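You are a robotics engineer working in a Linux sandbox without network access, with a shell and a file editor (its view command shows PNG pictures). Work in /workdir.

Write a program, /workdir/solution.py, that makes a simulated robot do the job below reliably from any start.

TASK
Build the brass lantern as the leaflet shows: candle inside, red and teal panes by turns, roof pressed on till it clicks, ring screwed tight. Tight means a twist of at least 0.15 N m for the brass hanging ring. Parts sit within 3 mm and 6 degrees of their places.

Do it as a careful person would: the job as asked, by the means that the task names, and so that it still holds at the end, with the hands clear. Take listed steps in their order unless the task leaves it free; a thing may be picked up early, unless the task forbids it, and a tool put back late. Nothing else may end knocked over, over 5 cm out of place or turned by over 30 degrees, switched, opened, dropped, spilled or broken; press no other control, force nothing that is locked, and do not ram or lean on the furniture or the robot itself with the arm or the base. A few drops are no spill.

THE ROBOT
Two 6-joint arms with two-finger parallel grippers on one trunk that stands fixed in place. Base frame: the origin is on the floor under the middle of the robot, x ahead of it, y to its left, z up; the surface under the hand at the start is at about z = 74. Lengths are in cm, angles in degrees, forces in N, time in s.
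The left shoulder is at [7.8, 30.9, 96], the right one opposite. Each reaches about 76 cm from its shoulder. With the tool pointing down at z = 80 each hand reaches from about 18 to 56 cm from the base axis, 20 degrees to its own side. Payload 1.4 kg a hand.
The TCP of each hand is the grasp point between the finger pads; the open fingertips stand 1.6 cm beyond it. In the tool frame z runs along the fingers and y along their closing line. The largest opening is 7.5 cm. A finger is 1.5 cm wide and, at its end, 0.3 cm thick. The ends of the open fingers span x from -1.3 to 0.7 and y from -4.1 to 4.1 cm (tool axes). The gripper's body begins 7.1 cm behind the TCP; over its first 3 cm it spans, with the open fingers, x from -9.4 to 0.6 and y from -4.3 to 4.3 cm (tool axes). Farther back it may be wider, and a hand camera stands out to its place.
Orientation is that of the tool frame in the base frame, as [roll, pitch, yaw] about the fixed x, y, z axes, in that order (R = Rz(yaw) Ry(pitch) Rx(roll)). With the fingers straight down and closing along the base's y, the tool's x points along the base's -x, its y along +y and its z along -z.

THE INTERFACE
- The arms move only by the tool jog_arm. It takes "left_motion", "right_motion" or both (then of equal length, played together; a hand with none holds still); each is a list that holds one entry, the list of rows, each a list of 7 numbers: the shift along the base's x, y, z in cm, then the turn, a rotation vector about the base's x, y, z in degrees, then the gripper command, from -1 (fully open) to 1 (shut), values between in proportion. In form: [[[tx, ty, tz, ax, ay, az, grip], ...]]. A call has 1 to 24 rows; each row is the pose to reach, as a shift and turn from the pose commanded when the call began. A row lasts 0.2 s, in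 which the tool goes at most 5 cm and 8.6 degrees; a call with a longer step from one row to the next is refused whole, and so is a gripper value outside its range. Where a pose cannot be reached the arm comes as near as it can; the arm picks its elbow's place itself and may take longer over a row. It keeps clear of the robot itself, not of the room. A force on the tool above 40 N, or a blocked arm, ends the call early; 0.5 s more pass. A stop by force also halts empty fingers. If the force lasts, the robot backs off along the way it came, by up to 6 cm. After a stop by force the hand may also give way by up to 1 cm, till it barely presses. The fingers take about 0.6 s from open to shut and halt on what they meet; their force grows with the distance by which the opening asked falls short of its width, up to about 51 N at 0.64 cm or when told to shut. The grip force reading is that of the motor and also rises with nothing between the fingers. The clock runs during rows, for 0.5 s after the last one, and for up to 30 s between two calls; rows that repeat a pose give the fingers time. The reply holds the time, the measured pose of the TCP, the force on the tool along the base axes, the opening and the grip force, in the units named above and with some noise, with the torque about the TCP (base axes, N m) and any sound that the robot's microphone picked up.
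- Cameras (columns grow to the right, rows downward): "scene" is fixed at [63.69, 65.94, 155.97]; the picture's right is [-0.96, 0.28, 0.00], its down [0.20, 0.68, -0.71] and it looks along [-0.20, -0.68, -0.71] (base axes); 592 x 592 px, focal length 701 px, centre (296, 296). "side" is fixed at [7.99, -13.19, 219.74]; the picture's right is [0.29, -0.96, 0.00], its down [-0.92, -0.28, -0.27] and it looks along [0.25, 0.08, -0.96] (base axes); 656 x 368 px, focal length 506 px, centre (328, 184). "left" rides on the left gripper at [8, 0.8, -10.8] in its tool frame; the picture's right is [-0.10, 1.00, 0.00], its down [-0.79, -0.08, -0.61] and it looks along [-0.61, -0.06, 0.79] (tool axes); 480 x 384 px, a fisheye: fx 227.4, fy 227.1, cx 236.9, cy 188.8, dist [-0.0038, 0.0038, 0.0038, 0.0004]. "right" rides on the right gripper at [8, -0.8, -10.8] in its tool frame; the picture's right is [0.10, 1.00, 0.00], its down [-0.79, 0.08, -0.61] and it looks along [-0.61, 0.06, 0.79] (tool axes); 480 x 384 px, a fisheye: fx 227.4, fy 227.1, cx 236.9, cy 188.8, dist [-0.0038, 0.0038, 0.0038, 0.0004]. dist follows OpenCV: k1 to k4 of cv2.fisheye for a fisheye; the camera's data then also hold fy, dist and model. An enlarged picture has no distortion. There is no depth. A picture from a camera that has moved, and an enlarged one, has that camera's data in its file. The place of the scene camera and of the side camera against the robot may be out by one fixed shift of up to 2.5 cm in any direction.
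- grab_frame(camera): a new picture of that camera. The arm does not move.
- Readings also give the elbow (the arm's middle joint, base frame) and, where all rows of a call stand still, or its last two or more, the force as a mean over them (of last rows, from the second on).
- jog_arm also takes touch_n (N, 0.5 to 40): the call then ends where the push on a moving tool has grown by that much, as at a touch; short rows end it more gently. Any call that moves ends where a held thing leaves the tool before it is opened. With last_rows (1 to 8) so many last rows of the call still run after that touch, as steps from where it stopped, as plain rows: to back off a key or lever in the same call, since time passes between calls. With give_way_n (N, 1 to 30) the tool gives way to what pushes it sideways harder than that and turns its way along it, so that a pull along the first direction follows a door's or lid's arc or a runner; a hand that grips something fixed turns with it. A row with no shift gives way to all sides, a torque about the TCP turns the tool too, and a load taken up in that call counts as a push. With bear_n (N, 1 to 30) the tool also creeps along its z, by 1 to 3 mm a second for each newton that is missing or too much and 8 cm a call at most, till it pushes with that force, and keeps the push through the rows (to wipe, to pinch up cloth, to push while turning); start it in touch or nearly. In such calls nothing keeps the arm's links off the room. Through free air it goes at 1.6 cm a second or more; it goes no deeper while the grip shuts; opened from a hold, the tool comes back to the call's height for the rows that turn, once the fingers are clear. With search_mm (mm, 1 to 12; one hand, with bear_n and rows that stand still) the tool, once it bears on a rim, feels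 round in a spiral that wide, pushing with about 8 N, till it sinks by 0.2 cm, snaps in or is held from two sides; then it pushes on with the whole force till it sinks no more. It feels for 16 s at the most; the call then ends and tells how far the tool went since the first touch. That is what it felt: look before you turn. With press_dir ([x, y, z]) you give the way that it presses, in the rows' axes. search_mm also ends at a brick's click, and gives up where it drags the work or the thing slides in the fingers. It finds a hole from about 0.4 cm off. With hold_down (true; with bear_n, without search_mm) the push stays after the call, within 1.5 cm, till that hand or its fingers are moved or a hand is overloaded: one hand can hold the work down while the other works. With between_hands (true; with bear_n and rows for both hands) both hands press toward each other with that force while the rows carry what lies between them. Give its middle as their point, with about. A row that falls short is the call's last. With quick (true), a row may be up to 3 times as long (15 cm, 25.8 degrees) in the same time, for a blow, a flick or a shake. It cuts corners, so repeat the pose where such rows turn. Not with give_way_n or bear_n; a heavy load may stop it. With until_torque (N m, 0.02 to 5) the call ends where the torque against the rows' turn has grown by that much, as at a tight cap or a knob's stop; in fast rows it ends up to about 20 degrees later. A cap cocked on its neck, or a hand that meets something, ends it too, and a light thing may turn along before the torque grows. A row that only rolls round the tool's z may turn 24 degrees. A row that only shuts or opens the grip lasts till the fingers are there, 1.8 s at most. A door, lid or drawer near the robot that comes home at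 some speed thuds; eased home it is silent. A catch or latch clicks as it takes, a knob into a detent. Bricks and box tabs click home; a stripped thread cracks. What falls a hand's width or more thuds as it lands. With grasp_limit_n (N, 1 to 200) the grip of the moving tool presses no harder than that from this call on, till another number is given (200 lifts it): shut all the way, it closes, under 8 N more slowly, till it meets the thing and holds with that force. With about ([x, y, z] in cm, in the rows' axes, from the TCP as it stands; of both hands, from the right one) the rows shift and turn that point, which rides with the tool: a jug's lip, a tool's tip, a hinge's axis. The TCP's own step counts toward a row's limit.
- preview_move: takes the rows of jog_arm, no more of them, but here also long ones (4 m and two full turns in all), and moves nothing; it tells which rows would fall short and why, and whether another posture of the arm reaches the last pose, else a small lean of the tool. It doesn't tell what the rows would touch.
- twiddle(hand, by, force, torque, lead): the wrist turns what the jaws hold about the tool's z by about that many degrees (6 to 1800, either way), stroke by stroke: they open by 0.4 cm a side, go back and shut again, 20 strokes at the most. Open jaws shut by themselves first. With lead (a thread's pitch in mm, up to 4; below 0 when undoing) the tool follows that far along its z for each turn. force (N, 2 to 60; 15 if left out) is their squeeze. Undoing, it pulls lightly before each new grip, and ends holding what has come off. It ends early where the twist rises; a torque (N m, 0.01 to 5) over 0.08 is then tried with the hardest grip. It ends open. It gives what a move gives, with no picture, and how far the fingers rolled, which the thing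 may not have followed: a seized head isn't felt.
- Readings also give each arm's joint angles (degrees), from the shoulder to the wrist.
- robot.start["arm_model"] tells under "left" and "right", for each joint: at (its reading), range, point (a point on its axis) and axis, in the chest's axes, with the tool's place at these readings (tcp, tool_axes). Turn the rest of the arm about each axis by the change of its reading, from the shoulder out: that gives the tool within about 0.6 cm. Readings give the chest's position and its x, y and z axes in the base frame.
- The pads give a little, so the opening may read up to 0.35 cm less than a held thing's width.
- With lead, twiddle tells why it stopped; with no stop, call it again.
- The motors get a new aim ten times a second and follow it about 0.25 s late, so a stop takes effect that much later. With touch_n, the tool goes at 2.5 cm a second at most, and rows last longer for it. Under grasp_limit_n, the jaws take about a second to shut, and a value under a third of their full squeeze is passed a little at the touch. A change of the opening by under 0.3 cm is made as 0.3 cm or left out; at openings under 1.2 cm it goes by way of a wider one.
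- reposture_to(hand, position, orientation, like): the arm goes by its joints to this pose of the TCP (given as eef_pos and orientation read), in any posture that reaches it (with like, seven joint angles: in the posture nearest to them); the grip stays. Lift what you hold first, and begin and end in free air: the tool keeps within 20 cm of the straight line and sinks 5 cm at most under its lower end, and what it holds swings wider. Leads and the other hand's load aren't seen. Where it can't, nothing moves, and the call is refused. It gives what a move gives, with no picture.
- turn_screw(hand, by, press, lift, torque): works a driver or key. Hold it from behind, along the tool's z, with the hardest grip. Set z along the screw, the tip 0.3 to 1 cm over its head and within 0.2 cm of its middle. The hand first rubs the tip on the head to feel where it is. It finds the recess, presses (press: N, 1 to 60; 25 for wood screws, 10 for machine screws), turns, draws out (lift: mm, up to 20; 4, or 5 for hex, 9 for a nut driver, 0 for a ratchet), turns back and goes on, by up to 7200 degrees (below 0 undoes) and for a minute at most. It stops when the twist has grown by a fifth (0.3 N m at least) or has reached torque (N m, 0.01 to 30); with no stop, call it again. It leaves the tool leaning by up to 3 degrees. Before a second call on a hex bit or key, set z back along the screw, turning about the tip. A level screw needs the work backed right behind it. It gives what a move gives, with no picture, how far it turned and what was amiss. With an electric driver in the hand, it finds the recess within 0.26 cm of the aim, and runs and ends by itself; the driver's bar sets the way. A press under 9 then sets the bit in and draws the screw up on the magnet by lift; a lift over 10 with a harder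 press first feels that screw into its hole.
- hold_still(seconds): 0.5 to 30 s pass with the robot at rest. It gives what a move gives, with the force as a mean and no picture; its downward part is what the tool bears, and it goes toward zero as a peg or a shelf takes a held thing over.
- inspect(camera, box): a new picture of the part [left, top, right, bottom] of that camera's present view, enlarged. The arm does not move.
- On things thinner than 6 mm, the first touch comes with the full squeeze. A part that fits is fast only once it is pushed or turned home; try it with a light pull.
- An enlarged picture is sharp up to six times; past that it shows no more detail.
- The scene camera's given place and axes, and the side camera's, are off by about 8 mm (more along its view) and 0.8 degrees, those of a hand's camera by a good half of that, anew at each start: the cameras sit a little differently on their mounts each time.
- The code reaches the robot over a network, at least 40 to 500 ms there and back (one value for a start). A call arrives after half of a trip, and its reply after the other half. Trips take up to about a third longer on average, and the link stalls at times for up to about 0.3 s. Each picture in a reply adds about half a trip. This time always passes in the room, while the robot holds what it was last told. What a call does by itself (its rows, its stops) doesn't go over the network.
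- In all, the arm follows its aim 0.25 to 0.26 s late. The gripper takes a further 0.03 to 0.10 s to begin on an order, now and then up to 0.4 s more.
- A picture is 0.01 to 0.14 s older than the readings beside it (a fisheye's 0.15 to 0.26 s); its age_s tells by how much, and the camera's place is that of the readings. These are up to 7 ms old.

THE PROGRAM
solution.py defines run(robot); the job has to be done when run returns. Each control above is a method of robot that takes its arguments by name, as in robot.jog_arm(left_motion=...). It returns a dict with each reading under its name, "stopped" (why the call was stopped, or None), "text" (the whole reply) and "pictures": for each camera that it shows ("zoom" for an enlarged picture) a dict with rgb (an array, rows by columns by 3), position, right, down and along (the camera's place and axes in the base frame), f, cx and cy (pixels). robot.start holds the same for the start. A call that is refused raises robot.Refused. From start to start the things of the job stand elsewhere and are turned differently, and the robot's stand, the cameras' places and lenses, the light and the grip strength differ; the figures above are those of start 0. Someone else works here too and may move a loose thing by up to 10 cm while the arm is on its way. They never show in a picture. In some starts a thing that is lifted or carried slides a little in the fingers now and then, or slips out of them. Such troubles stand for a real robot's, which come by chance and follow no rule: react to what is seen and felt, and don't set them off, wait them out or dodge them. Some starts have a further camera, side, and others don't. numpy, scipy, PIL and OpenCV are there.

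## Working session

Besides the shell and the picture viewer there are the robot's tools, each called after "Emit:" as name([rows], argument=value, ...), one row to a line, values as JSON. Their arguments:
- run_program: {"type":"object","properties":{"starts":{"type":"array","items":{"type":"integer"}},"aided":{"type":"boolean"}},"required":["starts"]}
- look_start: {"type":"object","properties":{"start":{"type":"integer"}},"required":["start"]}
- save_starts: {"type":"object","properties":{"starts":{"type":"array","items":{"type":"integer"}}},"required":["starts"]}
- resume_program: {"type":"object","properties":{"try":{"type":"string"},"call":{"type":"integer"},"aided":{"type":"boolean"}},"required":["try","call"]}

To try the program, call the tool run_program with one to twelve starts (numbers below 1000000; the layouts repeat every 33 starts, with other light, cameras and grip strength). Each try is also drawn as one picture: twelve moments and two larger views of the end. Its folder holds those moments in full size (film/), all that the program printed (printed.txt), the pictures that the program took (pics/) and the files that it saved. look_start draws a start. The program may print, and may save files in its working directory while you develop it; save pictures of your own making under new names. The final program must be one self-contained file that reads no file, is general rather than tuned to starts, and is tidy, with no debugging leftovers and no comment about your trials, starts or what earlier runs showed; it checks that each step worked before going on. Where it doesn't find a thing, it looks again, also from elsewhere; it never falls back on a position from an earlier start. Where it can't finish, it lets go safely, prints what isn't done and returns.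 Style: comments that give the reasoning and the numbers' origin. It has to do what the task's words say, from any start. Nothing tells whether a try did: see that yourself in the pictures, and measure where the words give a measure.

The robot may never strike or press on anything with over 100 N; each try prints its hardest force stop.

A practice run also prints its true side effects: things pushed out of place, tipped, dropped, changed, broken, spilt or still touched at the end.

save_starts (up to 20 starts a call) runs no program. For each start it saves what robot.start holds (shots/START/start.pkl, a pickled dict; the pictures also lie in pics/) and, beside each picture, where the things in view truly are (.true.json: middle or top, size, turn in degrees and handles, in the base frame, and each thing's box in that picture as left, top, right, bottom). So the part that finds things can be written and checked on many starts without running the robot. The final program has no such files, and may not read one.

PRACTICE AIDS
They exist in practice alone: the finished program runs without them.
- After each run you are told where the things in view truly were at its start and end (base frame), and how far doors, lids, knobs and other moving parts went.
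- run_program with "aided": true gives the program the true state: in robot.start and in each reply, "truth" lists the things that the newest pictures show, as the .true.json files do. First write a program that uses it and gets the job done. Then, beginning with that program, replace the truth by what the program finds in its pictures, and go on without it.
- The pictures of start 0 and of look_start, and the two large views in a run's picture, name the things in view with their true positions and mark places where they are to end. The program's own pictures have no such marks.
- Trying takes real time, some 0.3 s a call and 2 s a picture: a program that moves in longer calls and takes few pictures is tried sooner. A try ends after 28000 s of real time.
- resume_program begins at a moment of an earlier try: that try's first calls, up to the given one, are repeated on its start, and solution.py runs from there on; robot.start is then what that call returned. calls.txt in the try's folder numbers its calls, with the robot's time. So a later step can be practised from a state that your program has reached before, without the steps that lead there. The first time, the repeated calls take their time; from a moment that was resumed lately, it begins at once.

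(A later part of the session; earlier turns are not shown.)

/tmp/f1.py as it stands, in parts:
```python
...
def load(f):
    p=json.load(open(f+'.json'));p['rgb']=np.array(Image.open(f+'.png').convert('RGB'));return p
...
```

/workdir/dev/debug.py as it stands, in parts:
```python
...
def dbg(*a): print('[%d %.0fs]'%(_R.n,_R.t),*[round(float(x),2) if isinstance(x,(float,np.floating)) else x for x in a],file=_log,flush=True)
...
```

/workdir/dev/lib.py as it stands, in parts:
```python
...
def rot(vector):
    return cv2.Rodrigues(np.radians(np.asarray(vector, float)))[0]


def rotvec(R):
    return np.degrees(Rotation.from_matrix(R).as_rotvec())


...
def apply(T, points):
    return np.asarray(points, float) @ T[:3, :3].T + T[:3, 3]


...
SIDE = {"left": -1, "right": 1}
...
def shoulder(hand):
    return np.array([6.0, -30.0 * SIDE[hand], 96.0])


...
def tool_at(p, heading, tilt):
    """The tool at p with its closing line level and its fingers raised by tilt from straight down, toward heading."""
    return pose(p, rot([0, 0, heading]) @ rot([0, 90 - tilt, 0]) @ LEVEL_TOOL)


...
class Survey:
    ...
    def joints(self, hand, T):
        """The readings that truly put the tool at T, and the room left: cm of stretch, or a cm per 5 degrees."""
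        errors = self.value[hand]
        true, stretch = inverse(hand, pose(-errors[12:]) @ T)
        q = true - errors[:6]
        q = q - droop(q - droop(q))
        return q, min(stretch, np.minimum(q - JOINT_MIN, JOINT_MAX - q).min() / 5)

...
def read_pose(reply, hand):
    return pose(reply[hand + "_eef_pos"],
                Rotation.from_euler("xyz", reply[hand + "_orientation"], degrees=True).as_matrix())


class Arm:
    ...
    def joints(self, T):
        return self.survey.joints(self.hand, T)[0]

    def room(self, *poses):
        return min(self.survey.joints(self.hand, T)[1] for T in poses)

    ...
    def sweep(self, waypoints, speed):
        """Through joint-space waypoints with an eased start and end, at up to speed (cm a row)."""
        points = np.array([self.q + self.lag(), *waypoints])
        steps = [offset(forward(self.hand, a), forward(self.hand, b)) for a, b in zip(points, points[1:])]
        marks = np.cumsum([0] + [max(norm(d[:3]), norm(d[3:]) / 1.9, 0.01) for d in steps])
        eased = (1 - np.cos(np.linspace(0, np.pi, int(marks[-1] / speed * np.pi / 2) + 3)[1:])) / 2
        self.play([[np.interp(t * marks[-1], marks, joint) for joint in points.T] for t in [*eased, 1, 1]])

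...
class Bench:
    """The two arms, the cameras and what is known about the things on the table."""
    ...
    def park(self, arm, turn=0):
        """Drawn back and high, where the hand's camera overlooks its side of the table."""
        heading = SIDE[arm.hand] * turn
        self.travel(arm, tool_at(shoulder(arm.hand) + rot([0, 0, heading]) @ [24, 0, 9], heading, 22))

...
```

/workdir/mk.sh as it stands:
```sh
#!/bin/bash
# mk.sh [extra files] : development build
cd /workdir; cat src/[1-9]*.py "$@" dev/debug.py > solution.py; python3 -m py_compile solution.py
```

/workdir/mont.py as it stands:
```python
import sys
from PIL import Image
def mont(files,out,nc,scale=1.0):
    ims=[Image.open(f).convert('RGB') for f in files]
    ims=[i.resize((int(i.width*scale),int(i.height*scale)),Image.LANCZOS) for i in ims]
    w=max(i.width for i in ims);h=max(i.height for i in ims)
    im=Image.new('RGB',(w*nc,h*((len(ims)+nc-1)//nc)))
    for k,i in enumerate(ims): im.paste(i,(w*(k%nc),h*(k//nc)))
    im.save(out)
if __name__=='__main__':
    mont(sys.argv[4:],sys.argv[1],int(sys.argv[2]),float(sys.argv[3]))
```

```bash
cd /workdir; sed -n '/short/,$p' runs/008_start12/log.txt | cut -c1-190 | grep -v "^ " | head -130
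```

```text
[44 56s] short [0.   5.43 0.   1.75 0.   5.71 0.2  0.   0.   0.  ] [0 0 0 0 0 0 0 0 0 0] [43. -3.]
[48 62s]   seen left frame q 0.77 miss 0.28 [47.36 -4.26  7.71] [ 0.06  0.04 -0.29]
[50 65s]   seen right frame q 0.81 miss 3.21 [47.41 -4.16  7.8 ] [ 0.11  0.14 -0.2 ]
[55 72s] post 1.57 [43. -3.] -11.73
[63 82s]   seen left frame q 0.83 miss 2.94 [ 43.37  -3.3  -10.82] [-0.03 -0.    0.18]
[63 82s] short [0.   0.17 0.   0.23 0.   0.   0.   0.   0.   0.  ] [0 0 0 0 0 0 0 0 0 0] [43. -3.]
[63 82s] ===== candle
[63 82s] grip right 20.0 -2.32
[66 88s]   seen right candle q 0.85 miss 3.32 [ 34.59 -21.38  -1.43] [-0.01  0.22 -0.  ]
[69 92s]    locate right candle 0.86 [ 0.1  -0.04  0.14 -0.04 -0.3  -0.01]
[72 98s] shut 4.34 [-0.08  0.   -0.02  0.01 -0.12  0.12]
[74 100s]    locate right candle 0.82 [-0.03 -0.03 -0.02 -0.06  0.19 -0.01]
[76 104s]    locate right candle 0.83 [ 0.02 -0.   -0.01 -0.03  0.04 -0.01]
[77 104s]    locate left candle 0.81 [-0.13 -0.01 -0.09 -0.23  0.05  0.  ]
[77 104s]    locate left frame 0.82 [-0.    0.26 -0.08  0.1   0.12  0.07]
[77 104s]   gauge left [-0.27 -0.21 -0.02 -0.38 -0.   -0.08] [0.03 0.06 0.04 0.34 0.21 0.06]
[78 104s]    locate right candle 0.84 [ 0.01  0.   -0.01 -0.03  0.06 -0.  ]
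[78 104s]    locate right frame 0.82 [0.09 0.49 0.02 0.31 0.14 0.22]
[78 104s]   gauge right [-0.3  -0.3  -0.03 -0.36  0.09 -0.23] [0.03 0.03 0.03 0.12 0.15 0.07]
[82 109s]  hover [ 0.    0.11 -0.05  0.21  0.17  0.16] room 7.56 lag [ 0.15 -0.04  0.11 -0.46  0.16  0.11]
[83 109s]    locate right candle 0.84 [-0.02 -0.   -0.04  0.05 -0.03 -0.01]
[84 109s]    locate left candle 0.83 [-0.1  -0.01 -0.07 -0.23  0.09 -0.  ]
[84 109s]    locate left frame 0.82 [-0.01  0.27 -0.07  0.11  0.13  0.08]
[84 109s]   gauge left [-0.24 -0.22  0.01 -0.39  0.03 -0.08] [0.03 0.06 0.04 0.34 0.21 0.06]
[85 109s]    locate right candle 0.8 [ 0.    0.01 -0.   -0.02  0.04 -0.  ]
[85 109s]    locate right frame 0.83 [0.04 0.51 0.01 0.32 0.14 0.23]
[85 109s]   gauge right [-0.28 -0.34 -0.01 -0.36  0.08 -0.23] [0.03 0.03 0.03 0.12 0.16 0.07]
[91 115s]  hover [ 0.01  0.03 -0.05  0.19  0.03 -0.08] room 7.84 lag [ 0.11 -0.28  0.02 -0.37  0.2  -0.06]
[93 119s]  low [ 0.07 -0.    1.29 -0.03 -0.24 -0.08] [ 0.04  0.05 -0.1  -0.18 -0.05 -0.21]
[94 121s]  in [-0.02 -0.02  0.12 -0.07 -0.05  0.01] [ 0.02  0.34 -0.04 -0.5  -0.13 -0.19]
[98 126s]   seen left frame q 0.79 miss 1.56 [ 43.4   -3.17 -10.79] [-0.    0.13  0.21]
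[98 126s] ===== red pane
[100 131s]   seen left rack q 0.87 miss 2.88 [36.78 23.84 -1.27] [-0.02  0.34 -0.27]
[100 131s] grip right 35.0 -62.14
[104 141s]    locate right red pane 0.87 [ 0.25  0.33  0.37  0.58 -0.17  0.  ]
[107 146s] shut 5.32 [-0.04 -0.04  0.01  0.09  0.06 -0.06]
[109 148s]    locate right red pane 0.9 [-0.04 -0.07 -0.    0.02  0.29 -0.01]
[109 148s] side -1
[112 155s]    locate right red pane 0.9 [-0.02  0.03 -0.01  0.07  0.15  0.02]
[113 155s]    locate left red pane 0.65 [-0.29 -0.08  0.06 -0.11 -0.03 -0.43]
[113 155s]    locate left frame 0.68 [-0.03  0.05 -0.07  0.02  0.06 -0.03]
[113 155s]   gauge left [-0.29 -0.11  0.14 -0.16 -0.07 -0.4 ] [0.06 0.28 0.1  0.57 0.21 0.21]
[114 155s]    locate right red pane 0.91 [ 0.04  0.   -0.02 -0.    0.05  0.  ]
[114 155s]    locate right frame 0.77 [0.07 0.36 0.02 0.14 0.11 0.21]
[114 155s]   gauge right [-0.21 -0.25  0.01 -0.18 -0.03 -0.2 ] [0.04 0.03 0.04 0.2  0.36 0.46]
[117 159s]  hover [-0.01 -0.01 -0.14 -0.1   0.11 -0.  ] room 8.78 lag [ 0.16 -0.12 -0.   -0.53 -0.05  0.04]
[118 159s]    locate right red pane 0.88 [ 0.03 -0.03  0.   -0.02  0.09 -0.09]
[119 159s]    locate left red pane 0.6 [-0.26 -0.09  0.11 -0.12 -0.16 -0.44]
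[119 159s]    locate left frame 0.71 [-0.03  0.07 -0.04  0.02  0.04 -0.03]
[119 159s]   gauge left [-0.28 -0.15  0.16 -0.16 -0.18 -0.4 ] [0.05 0.27 0.1  0.55 0.2  0.21]
[120 159s]    locate right red pane 0.91 [ 0.02  0.01 -0.01  0.02  0.02  0.02]
[120 159s]    locate right frame 0.81 [0.03 0.4  0.02 0.16 0.14 0.34]
[120 159s]   gauge right [-0.21 -0.31  0.04 -0.19 -0.09 -0.3 ] [0.04 0.03 0.04 0.2  0.36 0.45]
[127 166s]  hover [-0.1  -0.03 -0.09 -0.17  0.21 -0.07] room 9.15 lag [-0.04 -0.36 -0.51 -0.17 -0.41 -0.14]
[128 168s]  B [ 0.15  0.3   0.48 12.4  -0.35  0.18] [ 0.07 -0.12 -0.06 -0.43 -0.   -0.14]
[129 170s]  E [ 0.06 -0.07 -1.5   0.25 -0.2   0.13] [ 0.29  0.24 -0.04 -0.51  0.35  0.05]
[130 172s]  low [ 0.05  0.12 -6.44  0.25 -0.3   0.23] [ 0.06  0.43  0.   -0.66  0.25 -0.04]
[134 176s]   seen left frame q 0.83 miss 1.53 [ 43.43  -3.15 -10.83] [0.03 0.15 0.17]
[134 176s] ===== red pane
[136 181s]   seen left rack q 0.88 miss 2.69 [36.79 23.81 -1.31] [-0.01  0.31 -0.31]
[136 181s] grip left 35.0 11.95
[140 188s]    locate left red pane 0.91 [ 0.    0.04 -0.02  0.26 -0.14 -0.04]
[144 194s] shut 5.32 [ 0.13  0.    0.08 -0.01  0.05 -0.05]
[146 196s]    locate left red pane 0.86 [-0.02  0.06  0.08  0.09  0.21  0.27]
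[146 196s] side -1
[148 201s]    locate left red pane 0.8 [ 0.09 -0.02 -0.03 -0.35 -0.33 -0.44]
[149 201s]    locate left red pane 0.7 [-0.02 -0.    0.02 -0.01  0.19  0.16]
[149 201s]    locate left frame 0.74 [ 0.18  0.14  0.12 -0.1  -0.1   0.34]
[149 201s]   gauge left [-0.08 -0.2  -0.04  0.02  0.25 -0.2 ] [0.04 0.03 0.03 0.16 0.27 0.41]
[150 201s]    locate right red pane 0.85 [-0.46  0.08 -0.21  0.25  0.13  0.53]
[150 201s]    locate right frame 0.75 [ 0.01  0.14 -0.06 -0.04 -0.08  0.24]
[150 201s]   gauge right [-0.38 -0.   -0.12  0.25  0.17  0.27] [0.07 0.06 0.05 0.31 0.36 0.27]
[151 203s]  hover [-0.04 -0.01  0.14 -0.2   0.33 -0.01] room 10.86 lag [-0.07  0.07  0.27 -0.91  0.11 -0.41]
[152 203s]    locate left red pane 0.79 [-0.04 -0.02 -0.02 -0.06 -0.03 -0.01]
[153 203s]    locate left red pane 0.71 [-0.02 -0.01  0.02 -0.06  0.21  0.15]
[153 203s]    locate left frame 0.75 [ 0.16  0.15  0.1  -0.1  -0.06  0.35]
[153 203s]   gauge left [-0.06 -0.21 -0.03 -0.01  0.24 -0.22] [0.03 0.03 0.03 0.16 0.26 0.41]
[154 203s]    locate right red pane 0.84 [-0.46  0.11 -0.22  0.3   0.01  0.49]
[154 203s]    locate right frame 0.75 [ 0.01  0.15 -0.07 -0.04 -0.06  0.23]
[154 203s]   gauge right [-0.37  0.02 -0.13  0.3   0.03  0.25] [0.07 0.06 0.05 0.29 0.34 0.27]
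[159 208s]  hover [ 0.06  0.01 -0.05  0.01 -0.04 -0.07] room 11.14 lag [-0.01 -0.24 -0.17 -0.24  0.39  0.06]
[160 210s]  B [ 0.1   0.21  0.38 12.   -0.33  0.06] [ 0.02  0.06  0.14 -0.51  0.36  0.09]
[161 212s]  E [-0.06  0.04 -1.82  0.32  0.16  0.22] [-0.16  0.01  0.22 -0.7  -0.13 -0.06]
[162 215s]  low [ 0.01 -0.02 -6.87  0.23  0.13  0.27] [-0.2  -0.03  0.42 -0.83 -0.11 -0.18]
[166 219s]   seen right frame q 0.81 miss 1.68 [ 43.47  -3.09 -10.74] [0.07 0.21 0.26]
[166 219s] ===== red pane
[168 222s]   seen left rack q 0.88 miss 2.24 [36.77 23.85 -1.28] [-0.03  0.35 -0.28]
[168 222s] grip left 45.0 -5.59
[171 225s]    locate left red pane 0.91 [-0.09  0.18  0.08  0.32  0.2  -0.13]
[172 227s] !! jog_arm ["left hand out of reach, approached as far as the arm can: row 5 (row 5: the arm would meet the robot's body; short by 0.4 cm and 0.0 degrees)"]
[173 228s] !! jog_arm ["left hand out of reach, approached as far as the arm can: row 1 (row 1: the arm would meet the robot's body; short by 1.1 cm and 0.0 degrees)"]
[174 228s] !! jog_arm ["left hand out of reach, approached as far as the arm can: row 1 (row 1: the arm would meet the robot's body; short by 1.9 cm and 3.0 degrees)"]
[175 229s] !! jog_arm ["left hand out of reach, approached as far as the arm can: row 1 (row 1: the arm would meet the robot's body; short by 1.7 cm and 2.0 degrees)"]
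[176 230s] !! jog_arm ["left hand out of reach, approached as far as the arm can: row 1 (row 1: the arm would meet the robot's body; short by 1.0 cm and 1.0 degrees)"]
[178 233s] shut 5.28 [-0.84  0.02 -1.02  0.13 -0.01  0.08]
[180 235s]    locate left red pane 0.91 [ 0.03  0.06  0.02 -0.   -0.21 -0.01]
[180 235s] side -1
[183 244s]    locate left red pane 0.92 [ 0.02  0.03  0.05  0.03 -0.01  0.05]
[184 244s]    locate left red pane 0.91 [-0.02  0.01 -0.01  0.04  0.3  -0.03]
[184 244s]    locate left frame 0.87 [-0.01 -0.18  0.12 -0.    0.03 -0.31]
[184 244s]   gauge left [-0.23  0.01 -0.11  0.1   0.36  0.28] [0.07 0.05 0.07 0.31 0.41 0.51]
[185 244s]    locate right red pane 0.89 [-0.44  0.01 -0.14  0.02 -0.37 -0.03]
[185 244s]    locate right frame 0.77 [-0.04  0.07 -0.07 -0.07  0.01  0.21]
[185 244s]   gauge right [-0.33  0.04 -0.09  0.01 -0.35 -0.25] [0.06 0.04 0.04 0.16 0.54 0.56]
[192 254s]  hover [ 1.69  2.36  4.17  2.96 -3.32 -0.39] room 7.72 lag [ 5.31 -3.9  13.99 -9.69  7.7   2.69]
[193 254s]    locate left red pane 0.91 [-0.04  0.01 -0.04 -0.03 -0.01 -0.08]
[194 254s]    locate left red pane 0.91 [-0.01  0.01 -0.01 -0.    0.19  0.02]
[194 254s]    locate left frame 0.0 [-0.  0.  0.  0.  0.  0.]
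[195 254s]    locate right red pane 0.89 [-0.27 -0.17 -0.16  0.08 -0.24  0.01]
[195 254s]    locate right frame 0.81 [-0.05  0.08 -0.07 -0.06  0.03  0.15]
[195 254s]   gauge right [-0.17 -0.13 -0.11  0.1  -0.22 -0.15] [0.05 0.03 0.03 0.15 0.46 0.46]
[202 263s]  hover [ 1.49  2.2   3.68  2.46 -2.69 -0.41] room 7.94 lag [  5.48  -2.95  13.95 -10.08   7.39   2.95]
[203 268s]  B [-0.09 -0.21  0.5  12.75 -0.86 -0.25] [ 5.6  -0.78 11.12 -8.48  7.95  3.16]
[204 270s]  E [-0.09  0.11 -1.94 -0.02  2.16  0.33] [  4.74  -2.52  14.73 -11.05   5.71   2.73]
[205 272s]  low [-0.08 -0.1  -6.44  0.72  1.3  -0.03] [ 4.87 -0.06 11.36 -9.33  6.3   3.09]
[209 276s]   seen right frame q 0.77 miss 4.27 [ 43.51  -3.07 -10.65] [ 0.11  0.23 -0.65]
[209 276s] ===== teal pane
[210 277s] !! jog_arm ["left hand out of reach, approached as far as the arm can: row 1 (row 1: the arm can't take that pose from this posture; short by 0.3 cm and 0.0 degrees)"]
[211 278s]   FALSE sight left rack
[211 278s] > find rack
[216 278s]   seen scene rack q 0.88 miss 1.97 [36.84 23.6  -1.37] [ 0.04  0.1  -0.37]
[217 281s] !! jog_arm ["left hand out of reach, approached as far as the arm can: row 3 (row 3: the arm can't take that pose from this posture; short by 0.7 cm and 2.0 degrees)"]
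[219 286s]   seen left rack q 0.86 miss 1.48 [36.8  23.73 -1.38] [-0.    0.23 -0.38]
[219 286s] grip left 35.0 20.63
[222 289s]    locate left teal pane 0.87 [ 0.16  0.22 -0.02  0.26 -0.18  0.48]
[229 304s] shut 0.0 [-1.08 -6.42  4.77  5.27 -5.49 14.01]
[229 304s] Traceback (most recent call last):
<run_path>.Trouble: the teal pane wasn't gripped

[229 304s] real 454.02 cpu 16.22
```

View /workdir/runs/008_start12/film.png

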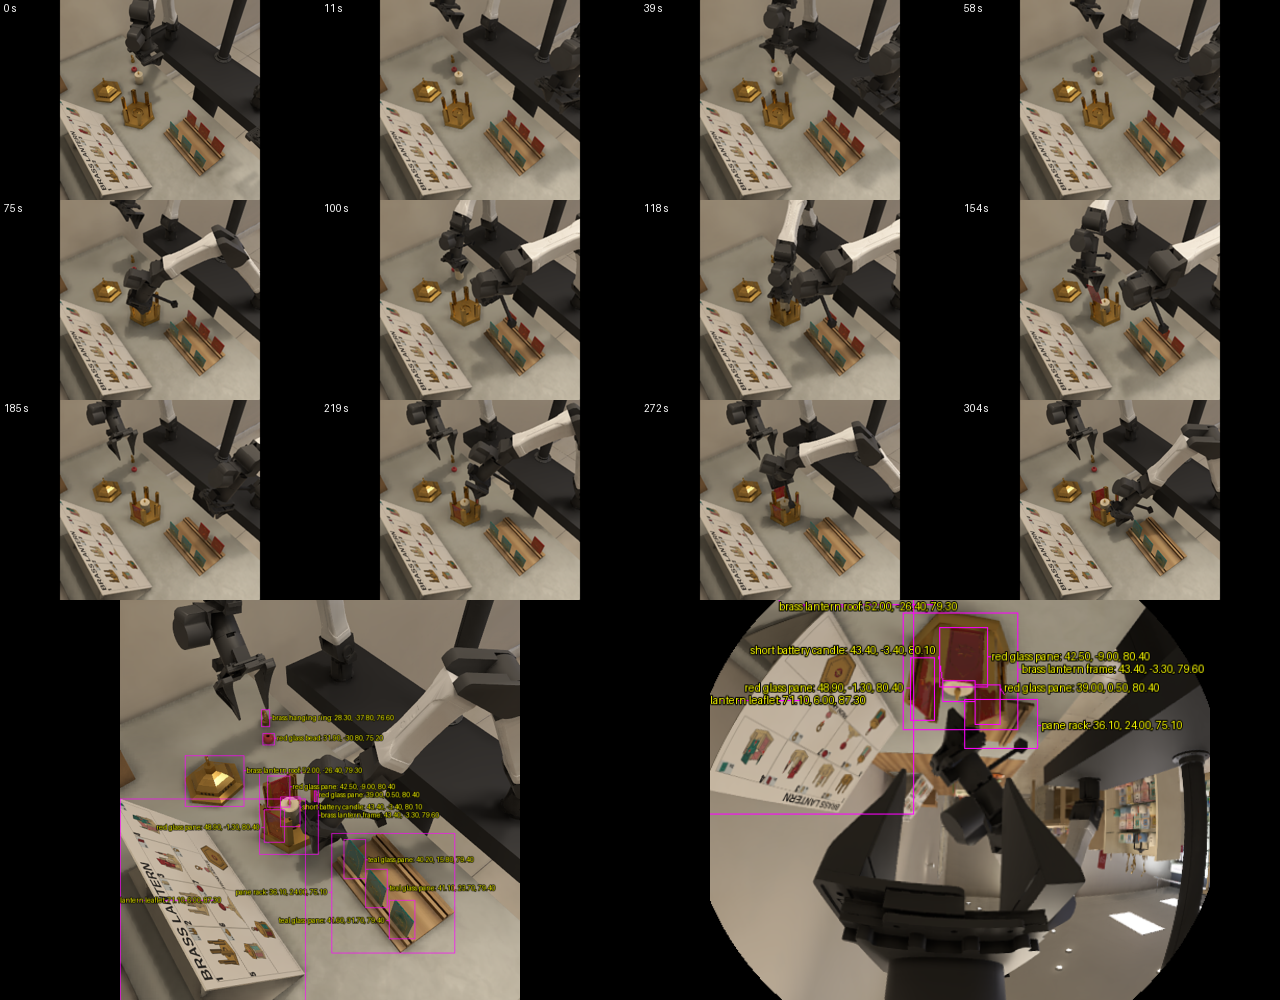

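```bash
cd /workdir && python3 - <<'E'
import pickle,sys
sys.path.insert(0,'dev')
from lib import *
np.set_printoptions(precision=2,suppress=True,linewidth=200)
st,rec=pickle.load(open('runs/008_start12/rec.pkl','rb'))
k,kw,o=rec[171]; print(o.keys()); print(o['text'])
for i in (171,172,173,174,175,176,209,216):
    o=rec[i][2]; T=read_pose(o,'left'); print(i,T[:3,3],'cam',apply(T,[8,.8,-10.8]),'wrist',apply(T,[-4.4,0,-16.63]),o['left_joint angles'])
print(st.keys())
E
tail -32 runs/008_start8/log.txt | head -14 | cut -c1-150;  sed -n '/===== red/,$p' runs/008_start1/log.txt | cut -c1-190 | grep -v "^ " | sed -n '30,80p'
```

```text
dict_keys(['stopped', 'text', 'time_s', 'left_eef_pos', 'left_orientation', 'left_force', 'left_ft_torque', 'left_opening', 'left_finger_force', 'left_joint angles', 'left_elbow', 'left hand out of reach, approached as far as the arm can', 'right_eef_pos', 'right_orientation', 'right_force', 'right_ft_torque', 'right_opening', 'right_finger_force', 'right_joint angles', 'right_elbow', "left joints allow a turn about the tool's z of", 'chest position', 'chest axes', 'truth', 'pictures'])
time_s: 226.9
left_eef_pos: [31.6, 31.47, 84.28]
left_orientation: [-170.6, 42.7, -172.0]
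left_force: [0.5, -0.4, 1.3]
left_ft_torque: [0.01, 0.04, 0.02]
left_opening: 7.03
left_finger_force: 0.1
left_joint angles: [-9.9, -19.3, 0.0, 162.8, -5.9, 79.4, -1.4]
left_elbow: [-0.61, 28.81, 120.91]
left hand out of reach, approached as far as the arm can: row 5 (row 5: the arm would meet the robot's body; short by 0.4 cm and 0.0 degrees)
right_eef_pos: [41.7, -18.37, 99.84]
right_orientation: [-177.2, 45.2, -94.1]
right_force: [0.4, -0.5, 0.3]
right_ft_torque: [0.0, -0.03, -0.02]
right_opening: 6.33
right_finger_force: 0.0
right_joint angles: [5.0, 12.1, 0.0, 91.4, 63.6, 46.2, -74.5]
right_elbow: [13.5, -29.3, 121.78]
left joints allow a turn about the tool's z of: [0.0, -120.0]
chest position: [0.0, 0.01, 96.02]
chest axes: [[1.0, 0.0, 0.0], [0.0, 1.0, 0.0], [0.0, 0.0, 1.0]]
171 [31.6  31.47 84.28] cam [18.35 32.19 86.59] wrist [23.41 33.06 99.32] [-9.9, -19.3, 0.0, 162.8, -5.9, 79.4, -1.4]
172 [31.6  31.47 84.28] cam [18.35 32.19 86.59] wrist [23.41 33.06 99.32] [-9.9, -19.3, 0.0, 162.8, -5.9, 79.4, -1.4]
173 [31.6  31.47 84.28] cam [18.36 32.19 86.61] wrist [23.43 33.06 99.34] [-9.9, -19.3, 0.0, 162.8, -5.9, 79.4, -1.4]
174 [31.54 31.45 84.19] cam [18.29 32.17 86.5 ] wrist [23.35 33.04 99.23] [-9.9, -19.3, 0.0, 163.0, -6.1, 79.4, -1.4]
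175 [31.54 31.45 84.19] cam [18.29 32.17 86.5 ] wrist [23.35 33.04 99.23] [-9.9, -19.3, 0.0, 163.0, -6.1, 79.4, -1.4]
176 [31.53 31.45 84.18] cam [18.29 32.17 86.51] wrist [23.36 33.04 99.24] [-9.9, -19.3, 0.0, 163.0, -6.1, 79.4, -1.4]
209 [46.12 -7.29 98.6 ] cam [48.67  5.93 98.95] wrist [ 49.13   2.7  112.28] [32.3, 61.7, 0.0, 17.2, 78.1, 42.1, -51.2]
216 [46.19 -7.19 99.01] cam [48.79  6.02 99.33] wrist [ 49.01   2.85 112.69] [32.3, 61.1, 0.0, 17.6, 77.9, 42.2, -51.9]
dict_keys(['stopped', 'text', 'time_s', 'left_eef_pos', 'left_orientation', 'left_force', 'left_ft_torque', 'left_opening', 'left_finger_force', 'left_joint angles', 'left_elbow', 'right_eef_pos', 'right_orientation', 'right_force', 'right_ft_torque', 'right_opening', 'right_finger_force', 'right_joint angles', 'right_elbow', 'chest position', 'chest axes', 'truth', 'pictures', 'arm_model'])
[35 18s]   FALSE sight right ring
[36 18s]   FALSE sight scene ring
[37 18s]   FALSE sight side ring
[44 28s]   seen left ring q 0.75 miss 0.36 [ 51.18 -11.64 132.02] [  4.88  29.86 -74.98]
[46 30s]   seen left None q 0.88 miss 0.4  
[49 34s]   FALSE sight left frame
[49 34s] > find frame
[54 34s]   seen right frame q 0.83 miss 1.17 [43.78  4.85 -9.56] [-0.42 -0.15  0.44]
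[56 38s]   FALSE sight left frame
[56 38s] > find frame
[61 38s]   seen right frame q 0.82 miss 0.79 [43.81  4.84 50.43] [-0.39 -0.16  0.43]
[63 42s]   FALSE sight left frame
[63 42s] > find frame
[68 42s]   seen right frame q 0.85 miss 0.99 [43.77  4.78 50.44] [-0.43 -0.22  0.44]
[150 205s] grip left 35.0 -43.0
[153 209s]    locate left red pane 0.92 [-0.34 -0.03 -0.13  0.68  0.51  0.03]
[156 214s] shut 5.35 [ 0.04  0.02 -0.01  0.2  -0.25 -0.02]
[158 217s]    locate left red pane 0.88 [ 0.05  0.01  0.02 -0.09  0.56 -0.36]
[158 217s] side 1
[161 223s]    locate left red pane 0.9 [ 0.02  0.02 -0.01  0.09 -0.08  0.04]
[162 223s]    locate left red pane 0.91 [ 0.01  0.   -0.01  0.   -0.11  0.01]
[162 223s]    locate left frame 0.83 [ 0.08 -0.29  0.29 -0.16  0.1   0.18]
[162 223s]   gauge left [-0.2   0.25 -0.26  0.19 -0.07 -0.17] [0.03 0.03 0.03 0.17 0.27 0.38]
[163 223s]    locate right red pane 0.81 [-0.28  0.15 -0.18  0.05  0.07 -0.6 ]
[163 223s]    locate right frame 0.83 [ 0.04 -0.01 -0.    0.05 -0.11 -0.02]
[163 223s]   gauge right [-0.31  0.16 -0.16 -0.06  0.14 -0.56] [0.07 0.26 0.09 0.51 0.21 0.21]
[164 225s]  hover [-0.    0.03 -0.02  0.06  0.22  0.01] room 8.38 lag [-0.09  0.08 -0.19 -0.63 -0.1  -0.33]
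[165 225s]    locate left red pane 0.88 [ 0.02  0.   -0.03  0.05 -0.06  0.  ]
[166 225s]    locate left red pane 0.9 [ 0.01  0.   -0.01  0.02 -0.12  0.05]
[166 225s]    locate left frame 0.83 [ 0.08 -0.3   0.28 -0.15  0.06  0.19]
[166 225s]   gauge left [-0.2   0.26 -0.24  0.18 -0.06 -0.13] [0.03 0.03 0.03 0.16 0.27 0.38]
[167 225s]    locate right red pane 0.79 [-0.27  0.15 -0.17  0.02  0.08 -0.59]
[167 225s]    locate right frame 0.83 [ 0.06 -0.01 -0.03  0.03 -0.1  -0.02]
[167 225s]   gauge right [-0.31  0.13 -0.13 -0.06  0.15 -0.55] [0.08 0.26 0.09 0.49 0.21 0.22]
[174 233s]  hover [ 0.01 -0.07  0.07 -0.04  0.01  0.1 ] room 8.69 lag [ 0.   -0.8   0.43 -0.68  0.2  -0.37]
[175 234s]  B [ -0.05  -0.16   0.06 -12.1   -0.12  -0.4 ] [-0.06 -0.4  -0.12 -0.19  0.21  0.03]
[176 236s] !! jog_arm ['left hand out of reach, approached as far as the arm can: row 7 (row 7: the arm would meet the other arm; short by 0.4 cm and 1.0 degrees)']
[176 236s]  E [-0.15 -0.04 -0.55 -2.22  0.46  0.16] [ 0.31  2.63 -2.28  0.96  1.27  0.02]
[177 237s] !! jog_arm ['left hand out of reach, approached as far as the arm can: row 2 (row 2: the arm would meet the other arm; short by 0.7 cm and 0.0 degrees)']
[177 237s]  low [-0.17 -0.06 -0.53 -2.22  0.46  0.16] [ 0.3   4.21  6.82 -9.72  1.26  0.01]
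[180 241s] !! jog_arm ['heard: thud']
[181 241s]   seen right frame q 0.82 miss 1.45 [46.46  0.66 53.98] [-0.44  0.36 -0.02]
[181 241s] ===== red pane
[183 246s]   seen left rack q 0.89 miss 7.97 [ 41.49  34.11 -31.16] [-0.51  0.31 -0.16]
[183 246s] grip left 35.0 -52.12
[186 250s]    locate left red pane 0.92 [-0.54 -0.01 -0.2   0.72  0.79  0.12]
[193 263s] shut 0.0 [ 1.07 -2.95 -1.21  5.42  3.49 -3.69]
[193 263s] Traceback (most recent call last):
<run_path>.Trouble: the red pane wasn't gripped

[193 263s] real 390.56 cpu 17.53
```

View /workdir/runs/008_start1/film.png

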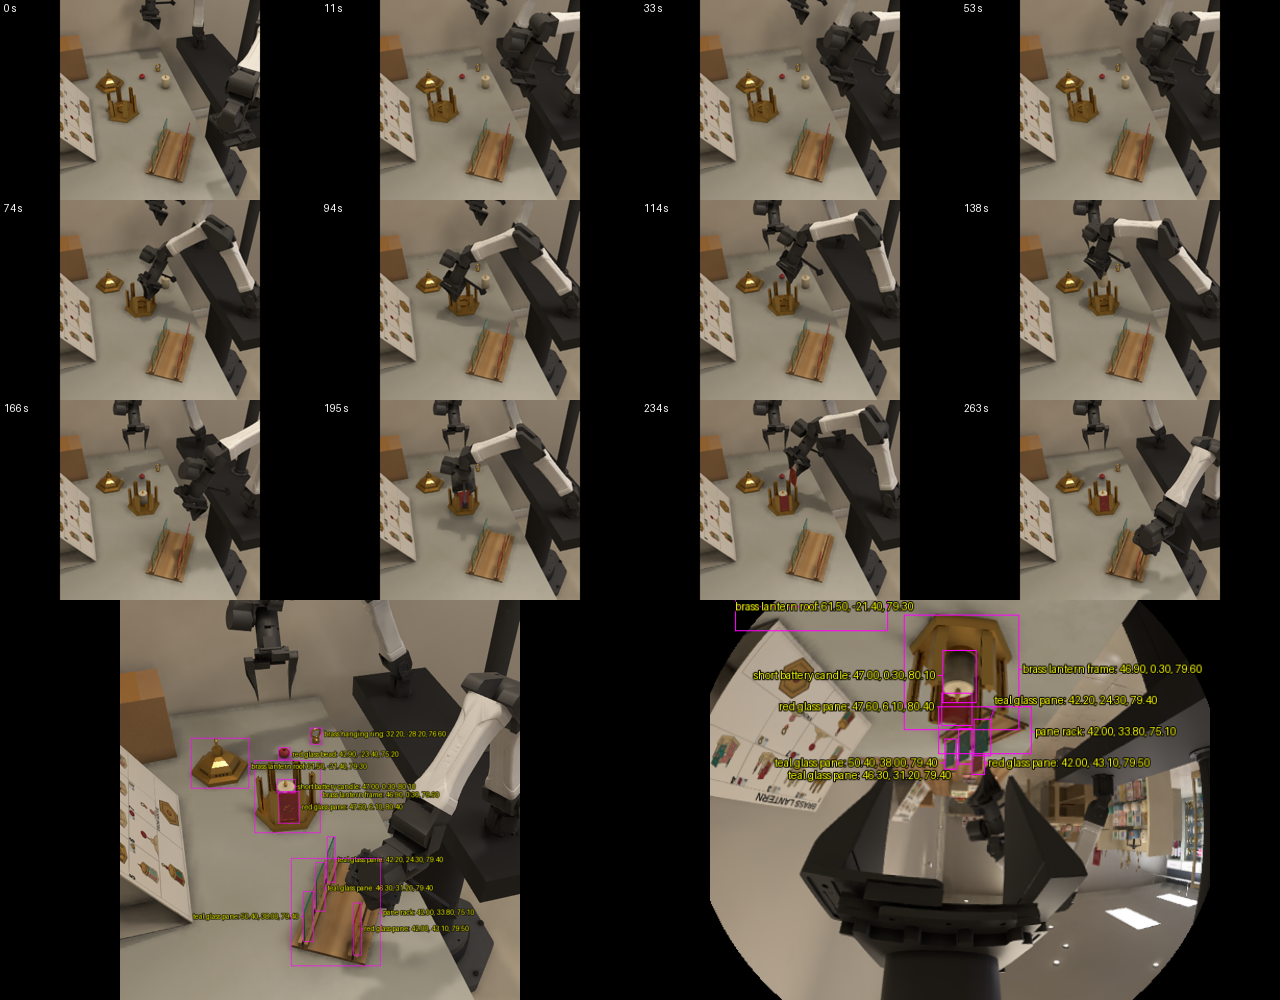

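```bash
cd /workdir && head -40 runs/008_start8/log.txt | cut -c1-120 | sed -n '8,40p' | tr '\n' ';'; r=runs/008_start12/fit; python3 mont.py /tmp/m.png 4 0.55 $r/0077.jpg $r/0078.jpg $r/0113.jpg $r/0114.jpg $r/0149.jpg $r/0150.jpg $r/0184.jpg $r/0140.jpg; ls runs/008_start8/pics | head -60 | tr '\n' ' '
```

```text
[12 6s]   seen side roof q 0.91 miss 1.18 [ 48.37 -23.81  13.04] [-0.73 -0.01  0.04];[12 6s] > find rack;[13 6s]   seen scene rack q 0.84 miss 1.6 [ 44.68  34.68 -24.99] [-0.32 -0.32  0.01];[13 6s] > find candle;[14 6s]   seen scene candle q 0.86 miss 3.21 [ 30.94 -10.62  -0.46] [ 0.04  0.48 -0.  ];[14 6s] > find bead;[15 6s]   seen scene bead q 0.68 miss 3.08 [ 32.45 -20.62   0.78] [-0.45 -0.22  0.  ];[15 6s] > find ring;[16 6s]   FALSE sight scene ring;[17 6s]   FALSE sight left ring;[18 6s]   FALSE sight right ring;[19 6s]   FALSE sight left ring;[20 6s]   FALSE sight right ring;[21 6s]   FALSE sight left ring;[22 6s]   FALSE sight right ring;[23 6s]   FALSE sight scene ring;[30 18s]   FALSE sight scene ring;[31 18s]   FALSE sight left ring;[32 18s]   FALSE sight left ring;[33 18s]   FALSE sight left ring;[34 18s]   FALSE sight right ring;[35 18s]   FALSE sight right ring;[36 18s]   FALSE sight scene ring;[37 18s]   FALSE sight side ring;[44 28s]   seen left ring q 0.75 miss 0.36 [ 51.18 -11.64 132.02] [  4.88  29.86 -74.98];[46 30s]   seen left None q 0.88 miss 0.4  ;[49 34s]   FALSE sight left frame;[49 34s] > find frame;[54 34s]   seen right frame q 0.83 miss 1.17 [43.78  4.85 -9.56] [-0.42 -0.15  0.44];[56 38s]   FALSE sight left frame;[56 38s] > find frame;[61 38s]   seen right frame q 0.82 miss 0.79 [43.81  4.84 50.43] [-0.39 -0.16  0.43];[63 42s]   FALSE sight left frame;000_left.json 000_left.png 000_right.json 000_right.png 000_scene.json 000_scene.png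 000_side.json 000_side.png 004_scene.json 004_scene.png 005_right.json 005_right.png 006_left.json 006_left.png 007_side.json 007_side.png 008_zoom.json 008_zoom.png 009_zoom.json 009_zoom.png 010_zoom.json 010_zoom.png 011_zoom.json 011_zoom.png 012_zoom.json 012_zoom.png 013_zoom.json 013_zoom.png 014_zoom.json 014_zoom.png 015_zoom.json 015_zoom.png 017_zoom.json 017_zoom.png 018_zoom.json 018_zoom.png 019_zoom.json 019_zoom.png 020_zoom.json 020_zoom.png 021_zoom.json 021_zoom.png 022_zoom.json 022_zoom.png 023_zoom.json 023_zoom.png 024_zoom.json 024_zoom.png 025_zoom.json 025_zoom.png 029_scene.json 029_scene.png 030_right.json 030_right.png 031_left.json 031_left.png 032_side.json 032_side.png 033_zoom.json 033_zoom.png 
```

View /tmp/m.png

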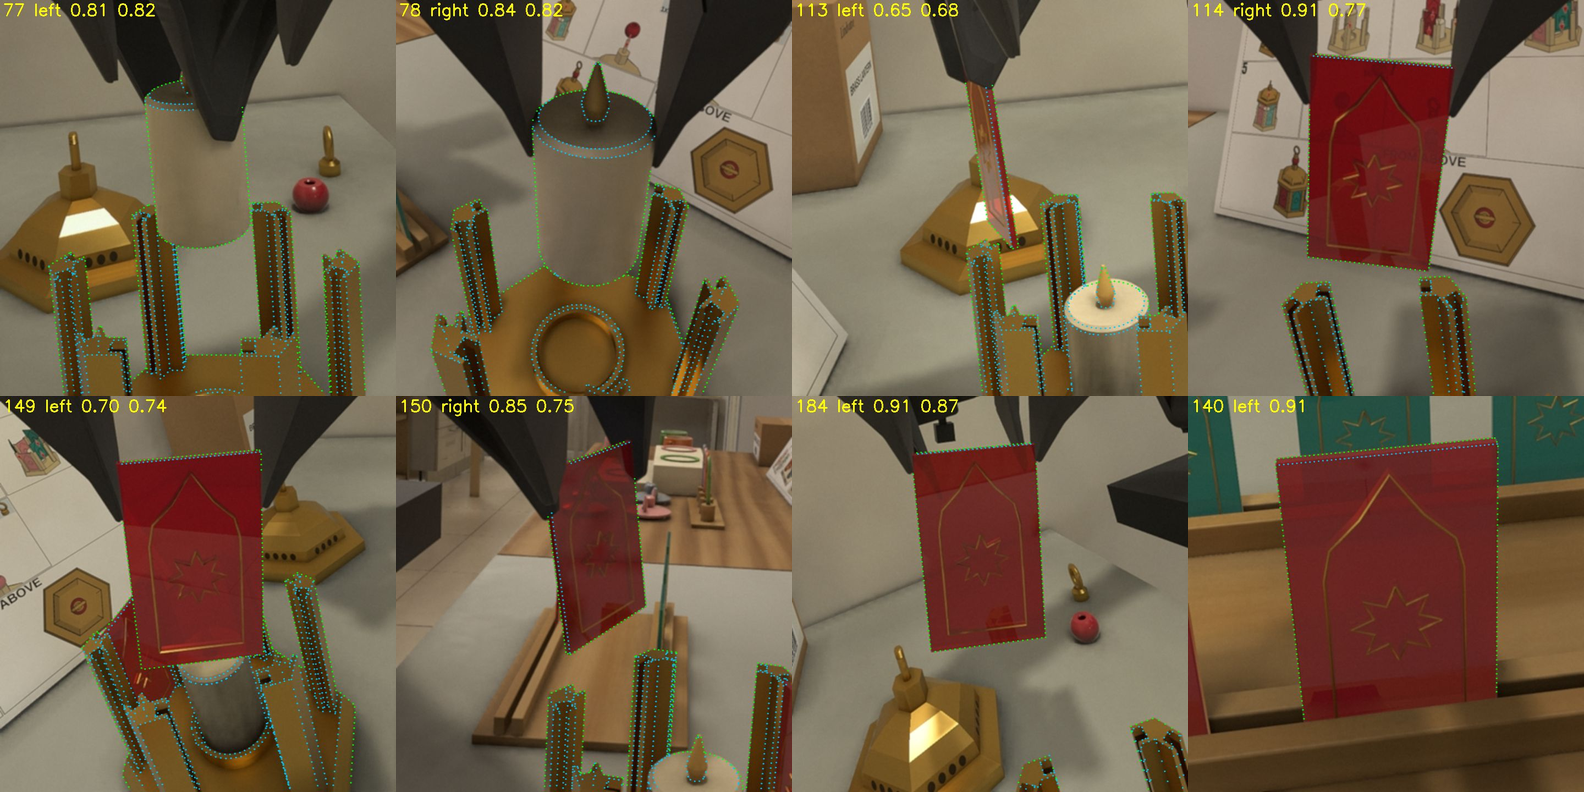

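```bash
cd /workdir && python3 - <<'E'
import pickle,sys
sys.path.insert(0,'dev')
from lib import *
np.set_printoptions(precision=1,suppress=True,linewidth=200)
st,rec=pickle.load(open('runs/008_start1/rec.pkl','rb'))
o=rec[176][2]
for h in SIDE:
    T=read_pose(o,h); print(h,T[:3,3],'cam',apply(T,[8,.8,-10.8]),'wrist',apply(T,[-4.4,0,-16.63]),o[h+'_elbow'],o[h+'_joint angles'])
E
cat > dev/e6.py <<'E'
def run(robot):
    import re,pickle
    b=Bench(robot); L,R=b.arms['left'],b.arms['right']
    b.park(L); b.park(R)
    rng=np.random.default_rng(0); out=[]
    def prev(arm,poses):
        rows=[[*map(float,T[:3,3]-arm.command[:3,3]),*map(float,rotvec(T[:3,:3]@arm.command[:3,:3].T)),-1] for T in poses]
        return robot.preview_move(**{arm.hand+'_motion':[rows]})
    first=True
    for i in range(70):
        a=rng.uniform(-75,40); h=a+rng.uniform(-60,60); t=rng.uniform(0,60); z=rng.choice([77,84,92,102])
        Ts=[tool_at(shoulder('left')*[1,1,0]+rot([0,0,a])@[r,0,z],h,t) for r in np.linspace(38,15,24)]
        Ts=[T for T in Ts if L.room(T)>0]
        if not Ts: continue
        try: o=prev(L,Ts)
        except robot.Refused as e: dbg(e); continue
        if i<4: dbg(o.keys(),o['text'])
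        out.append(('body',Ts,o['text'],R.command))
    for j in range(4):
        R.sweep([R.joints(tool_at([rng.uniform(36,46),rng.uniform(-18,-8),rng.uniform(95,102)],rng.uniform(30,90),rng.uniform(25,50)))],4)
        for i in range(22):
            h=rng.uniform(-100,25); t=rng.uniform(25,50); z=rng.uniform(86,100); x=rng.uniform(36,48)
            Ts=[tool_at([x,y,z],h,t) for y in R.command[1,3]+np.linspace(27,4,24)]
            Ts=[T for T in Ts if L.room(T)>0]
            if not Ts: continue
            o=prev(L,Ts); out.append(('arm',Ts,o['text'],R.command))
    pickle.dump(out,open('prev.pkl','wb'))
E
./mk.sh dev/e6.py
```

```text
left [40.6 -3.2 94.8] cam [28.2 -7.1 98.4] wrist [ 34.   -4.5 110.6] [16.8, 16.71, 117.7] [51.0, 34.9, 0.0, 68.8, 59.8, 124.4, 69.9]
right [ 46.4 -15.2  99.1] cam [ 44.5 -28.3 101.4] wrist [ 46.3 -23.5 114.1] [20.1, -27.69, 119.4] [9.2, 27.7, 0.0, 71.5, 69.8, 47.3, -70.4]
```

Emit:
run_program(starts=[2])

```text
start 2: the program ran to its end; ended at 49 s after 164 calls; force stops 0; side effects: none; picture: runs/009_start2/film.png
truly, at the start (base frame, cm): brass lantern frame middle [55.9, -2.7, 79.6], turned 117.0 degrees; short battery candle middle [47.4, -17.2, 78.3], turned 179.0 degrees; red glass pane middle [43.8, 37.2, 79.4], turned -99.0 degrees; teal glass pane middle [53.7, 35.7, 79.4], turned -99.0 degrees; red glass pane middle [42.6, 29.3, 79.4], turned -99.0 degrees; teal glass pane middle [52.5, 27.8, 79.4], turned -99.0 degrees; red glass pane middle [41.4, 21.4, 79.4], turned -99.0 degrees; teal glass pane middle [51.3, 19.9, 79.4], turned -99.0 degrees; red glass bead middle [43.7, -28.2, 75.2], turned 33.0 degrees; brass lantern roof middle [71.3, -33.6, 79.3], turned 105.0 degrees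; brass hanging ring middle [51.5, -27.3, 76.6], turned -140.0 degrees; pane rack middle [47.5, 28.5, 75.1], turned -99.0 degrees
truly, at the end (base frame, cm): brass lantern frame middle [55.9, -2.7, 79.6], turned 117.0 degrees; short battery candle middle [47.4, -17.2, 78.3], turned 179.0 degrees; red glass pane middle [43.8, 37.2, 79.4], turned -99.0 degrees; teal glass pane middle [53.7, 35.7, 79.4], turned -99.0 degrees; red glass pane middle [42.6, 29.3, 79.4], turned -99.0 degrees; teal glass pane middle [52.5, 27.8, 79.4], turned -99.0 degrees; red glass pane middle [41.4, 21.4, 79.4], turned -99.0 degrees; teal glass pane middle [51.3, 19.9, 79.4], turned -99.0 degrees; red glass bead middle [43.7, -28.2, 75.2], turned 33.0 degrees; brass lantern roof middle [71.3, -33.6, 79.3], turned 105.0 degrees; brass hanging ring middle [51.5, -27.3, 76.6], turned -140.0 degrees; pane rack middle [47.5, 28.5, 75.1], turned -99.0 degrees; lantern leaflet middle [80.0, 2.7, 87.3], turned -88.0 degrees
```

```bash
cd /workdir && cut -c1-700 runs/009_start2/log.txt | head -30; r=runs/008_start8/pics; python3 mont.py /tmp/m.png 2 1 $r/004_scene.png $r/005_right.png $r/007_side.png $r/006_left.png
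```

```text
[3 6s] dict_keys(['stopped', 'text', 'every row is in reach', 'pictures']) every row is in reach
[4 6s] dict_keys(['stopped', 'text', 'left hand would fall short', 'pictures']) left hand would fall short: row 21, 22, 23, 24 (row 21: the arm would meet the robot's body; short by 1.2 cm and 0.0 degrees; no clear posture reaches the last pose from here)
[5 6s] dict_keys(['stopped', 'text', 'every row is in reach', 'pictures']) every row is in reach
[6 6s] dict_keys(['stopped', 'text', 'every row is in reach', 'pictures']) every row is in reach
[164 45s] real 70.34 cpu 0.87
```

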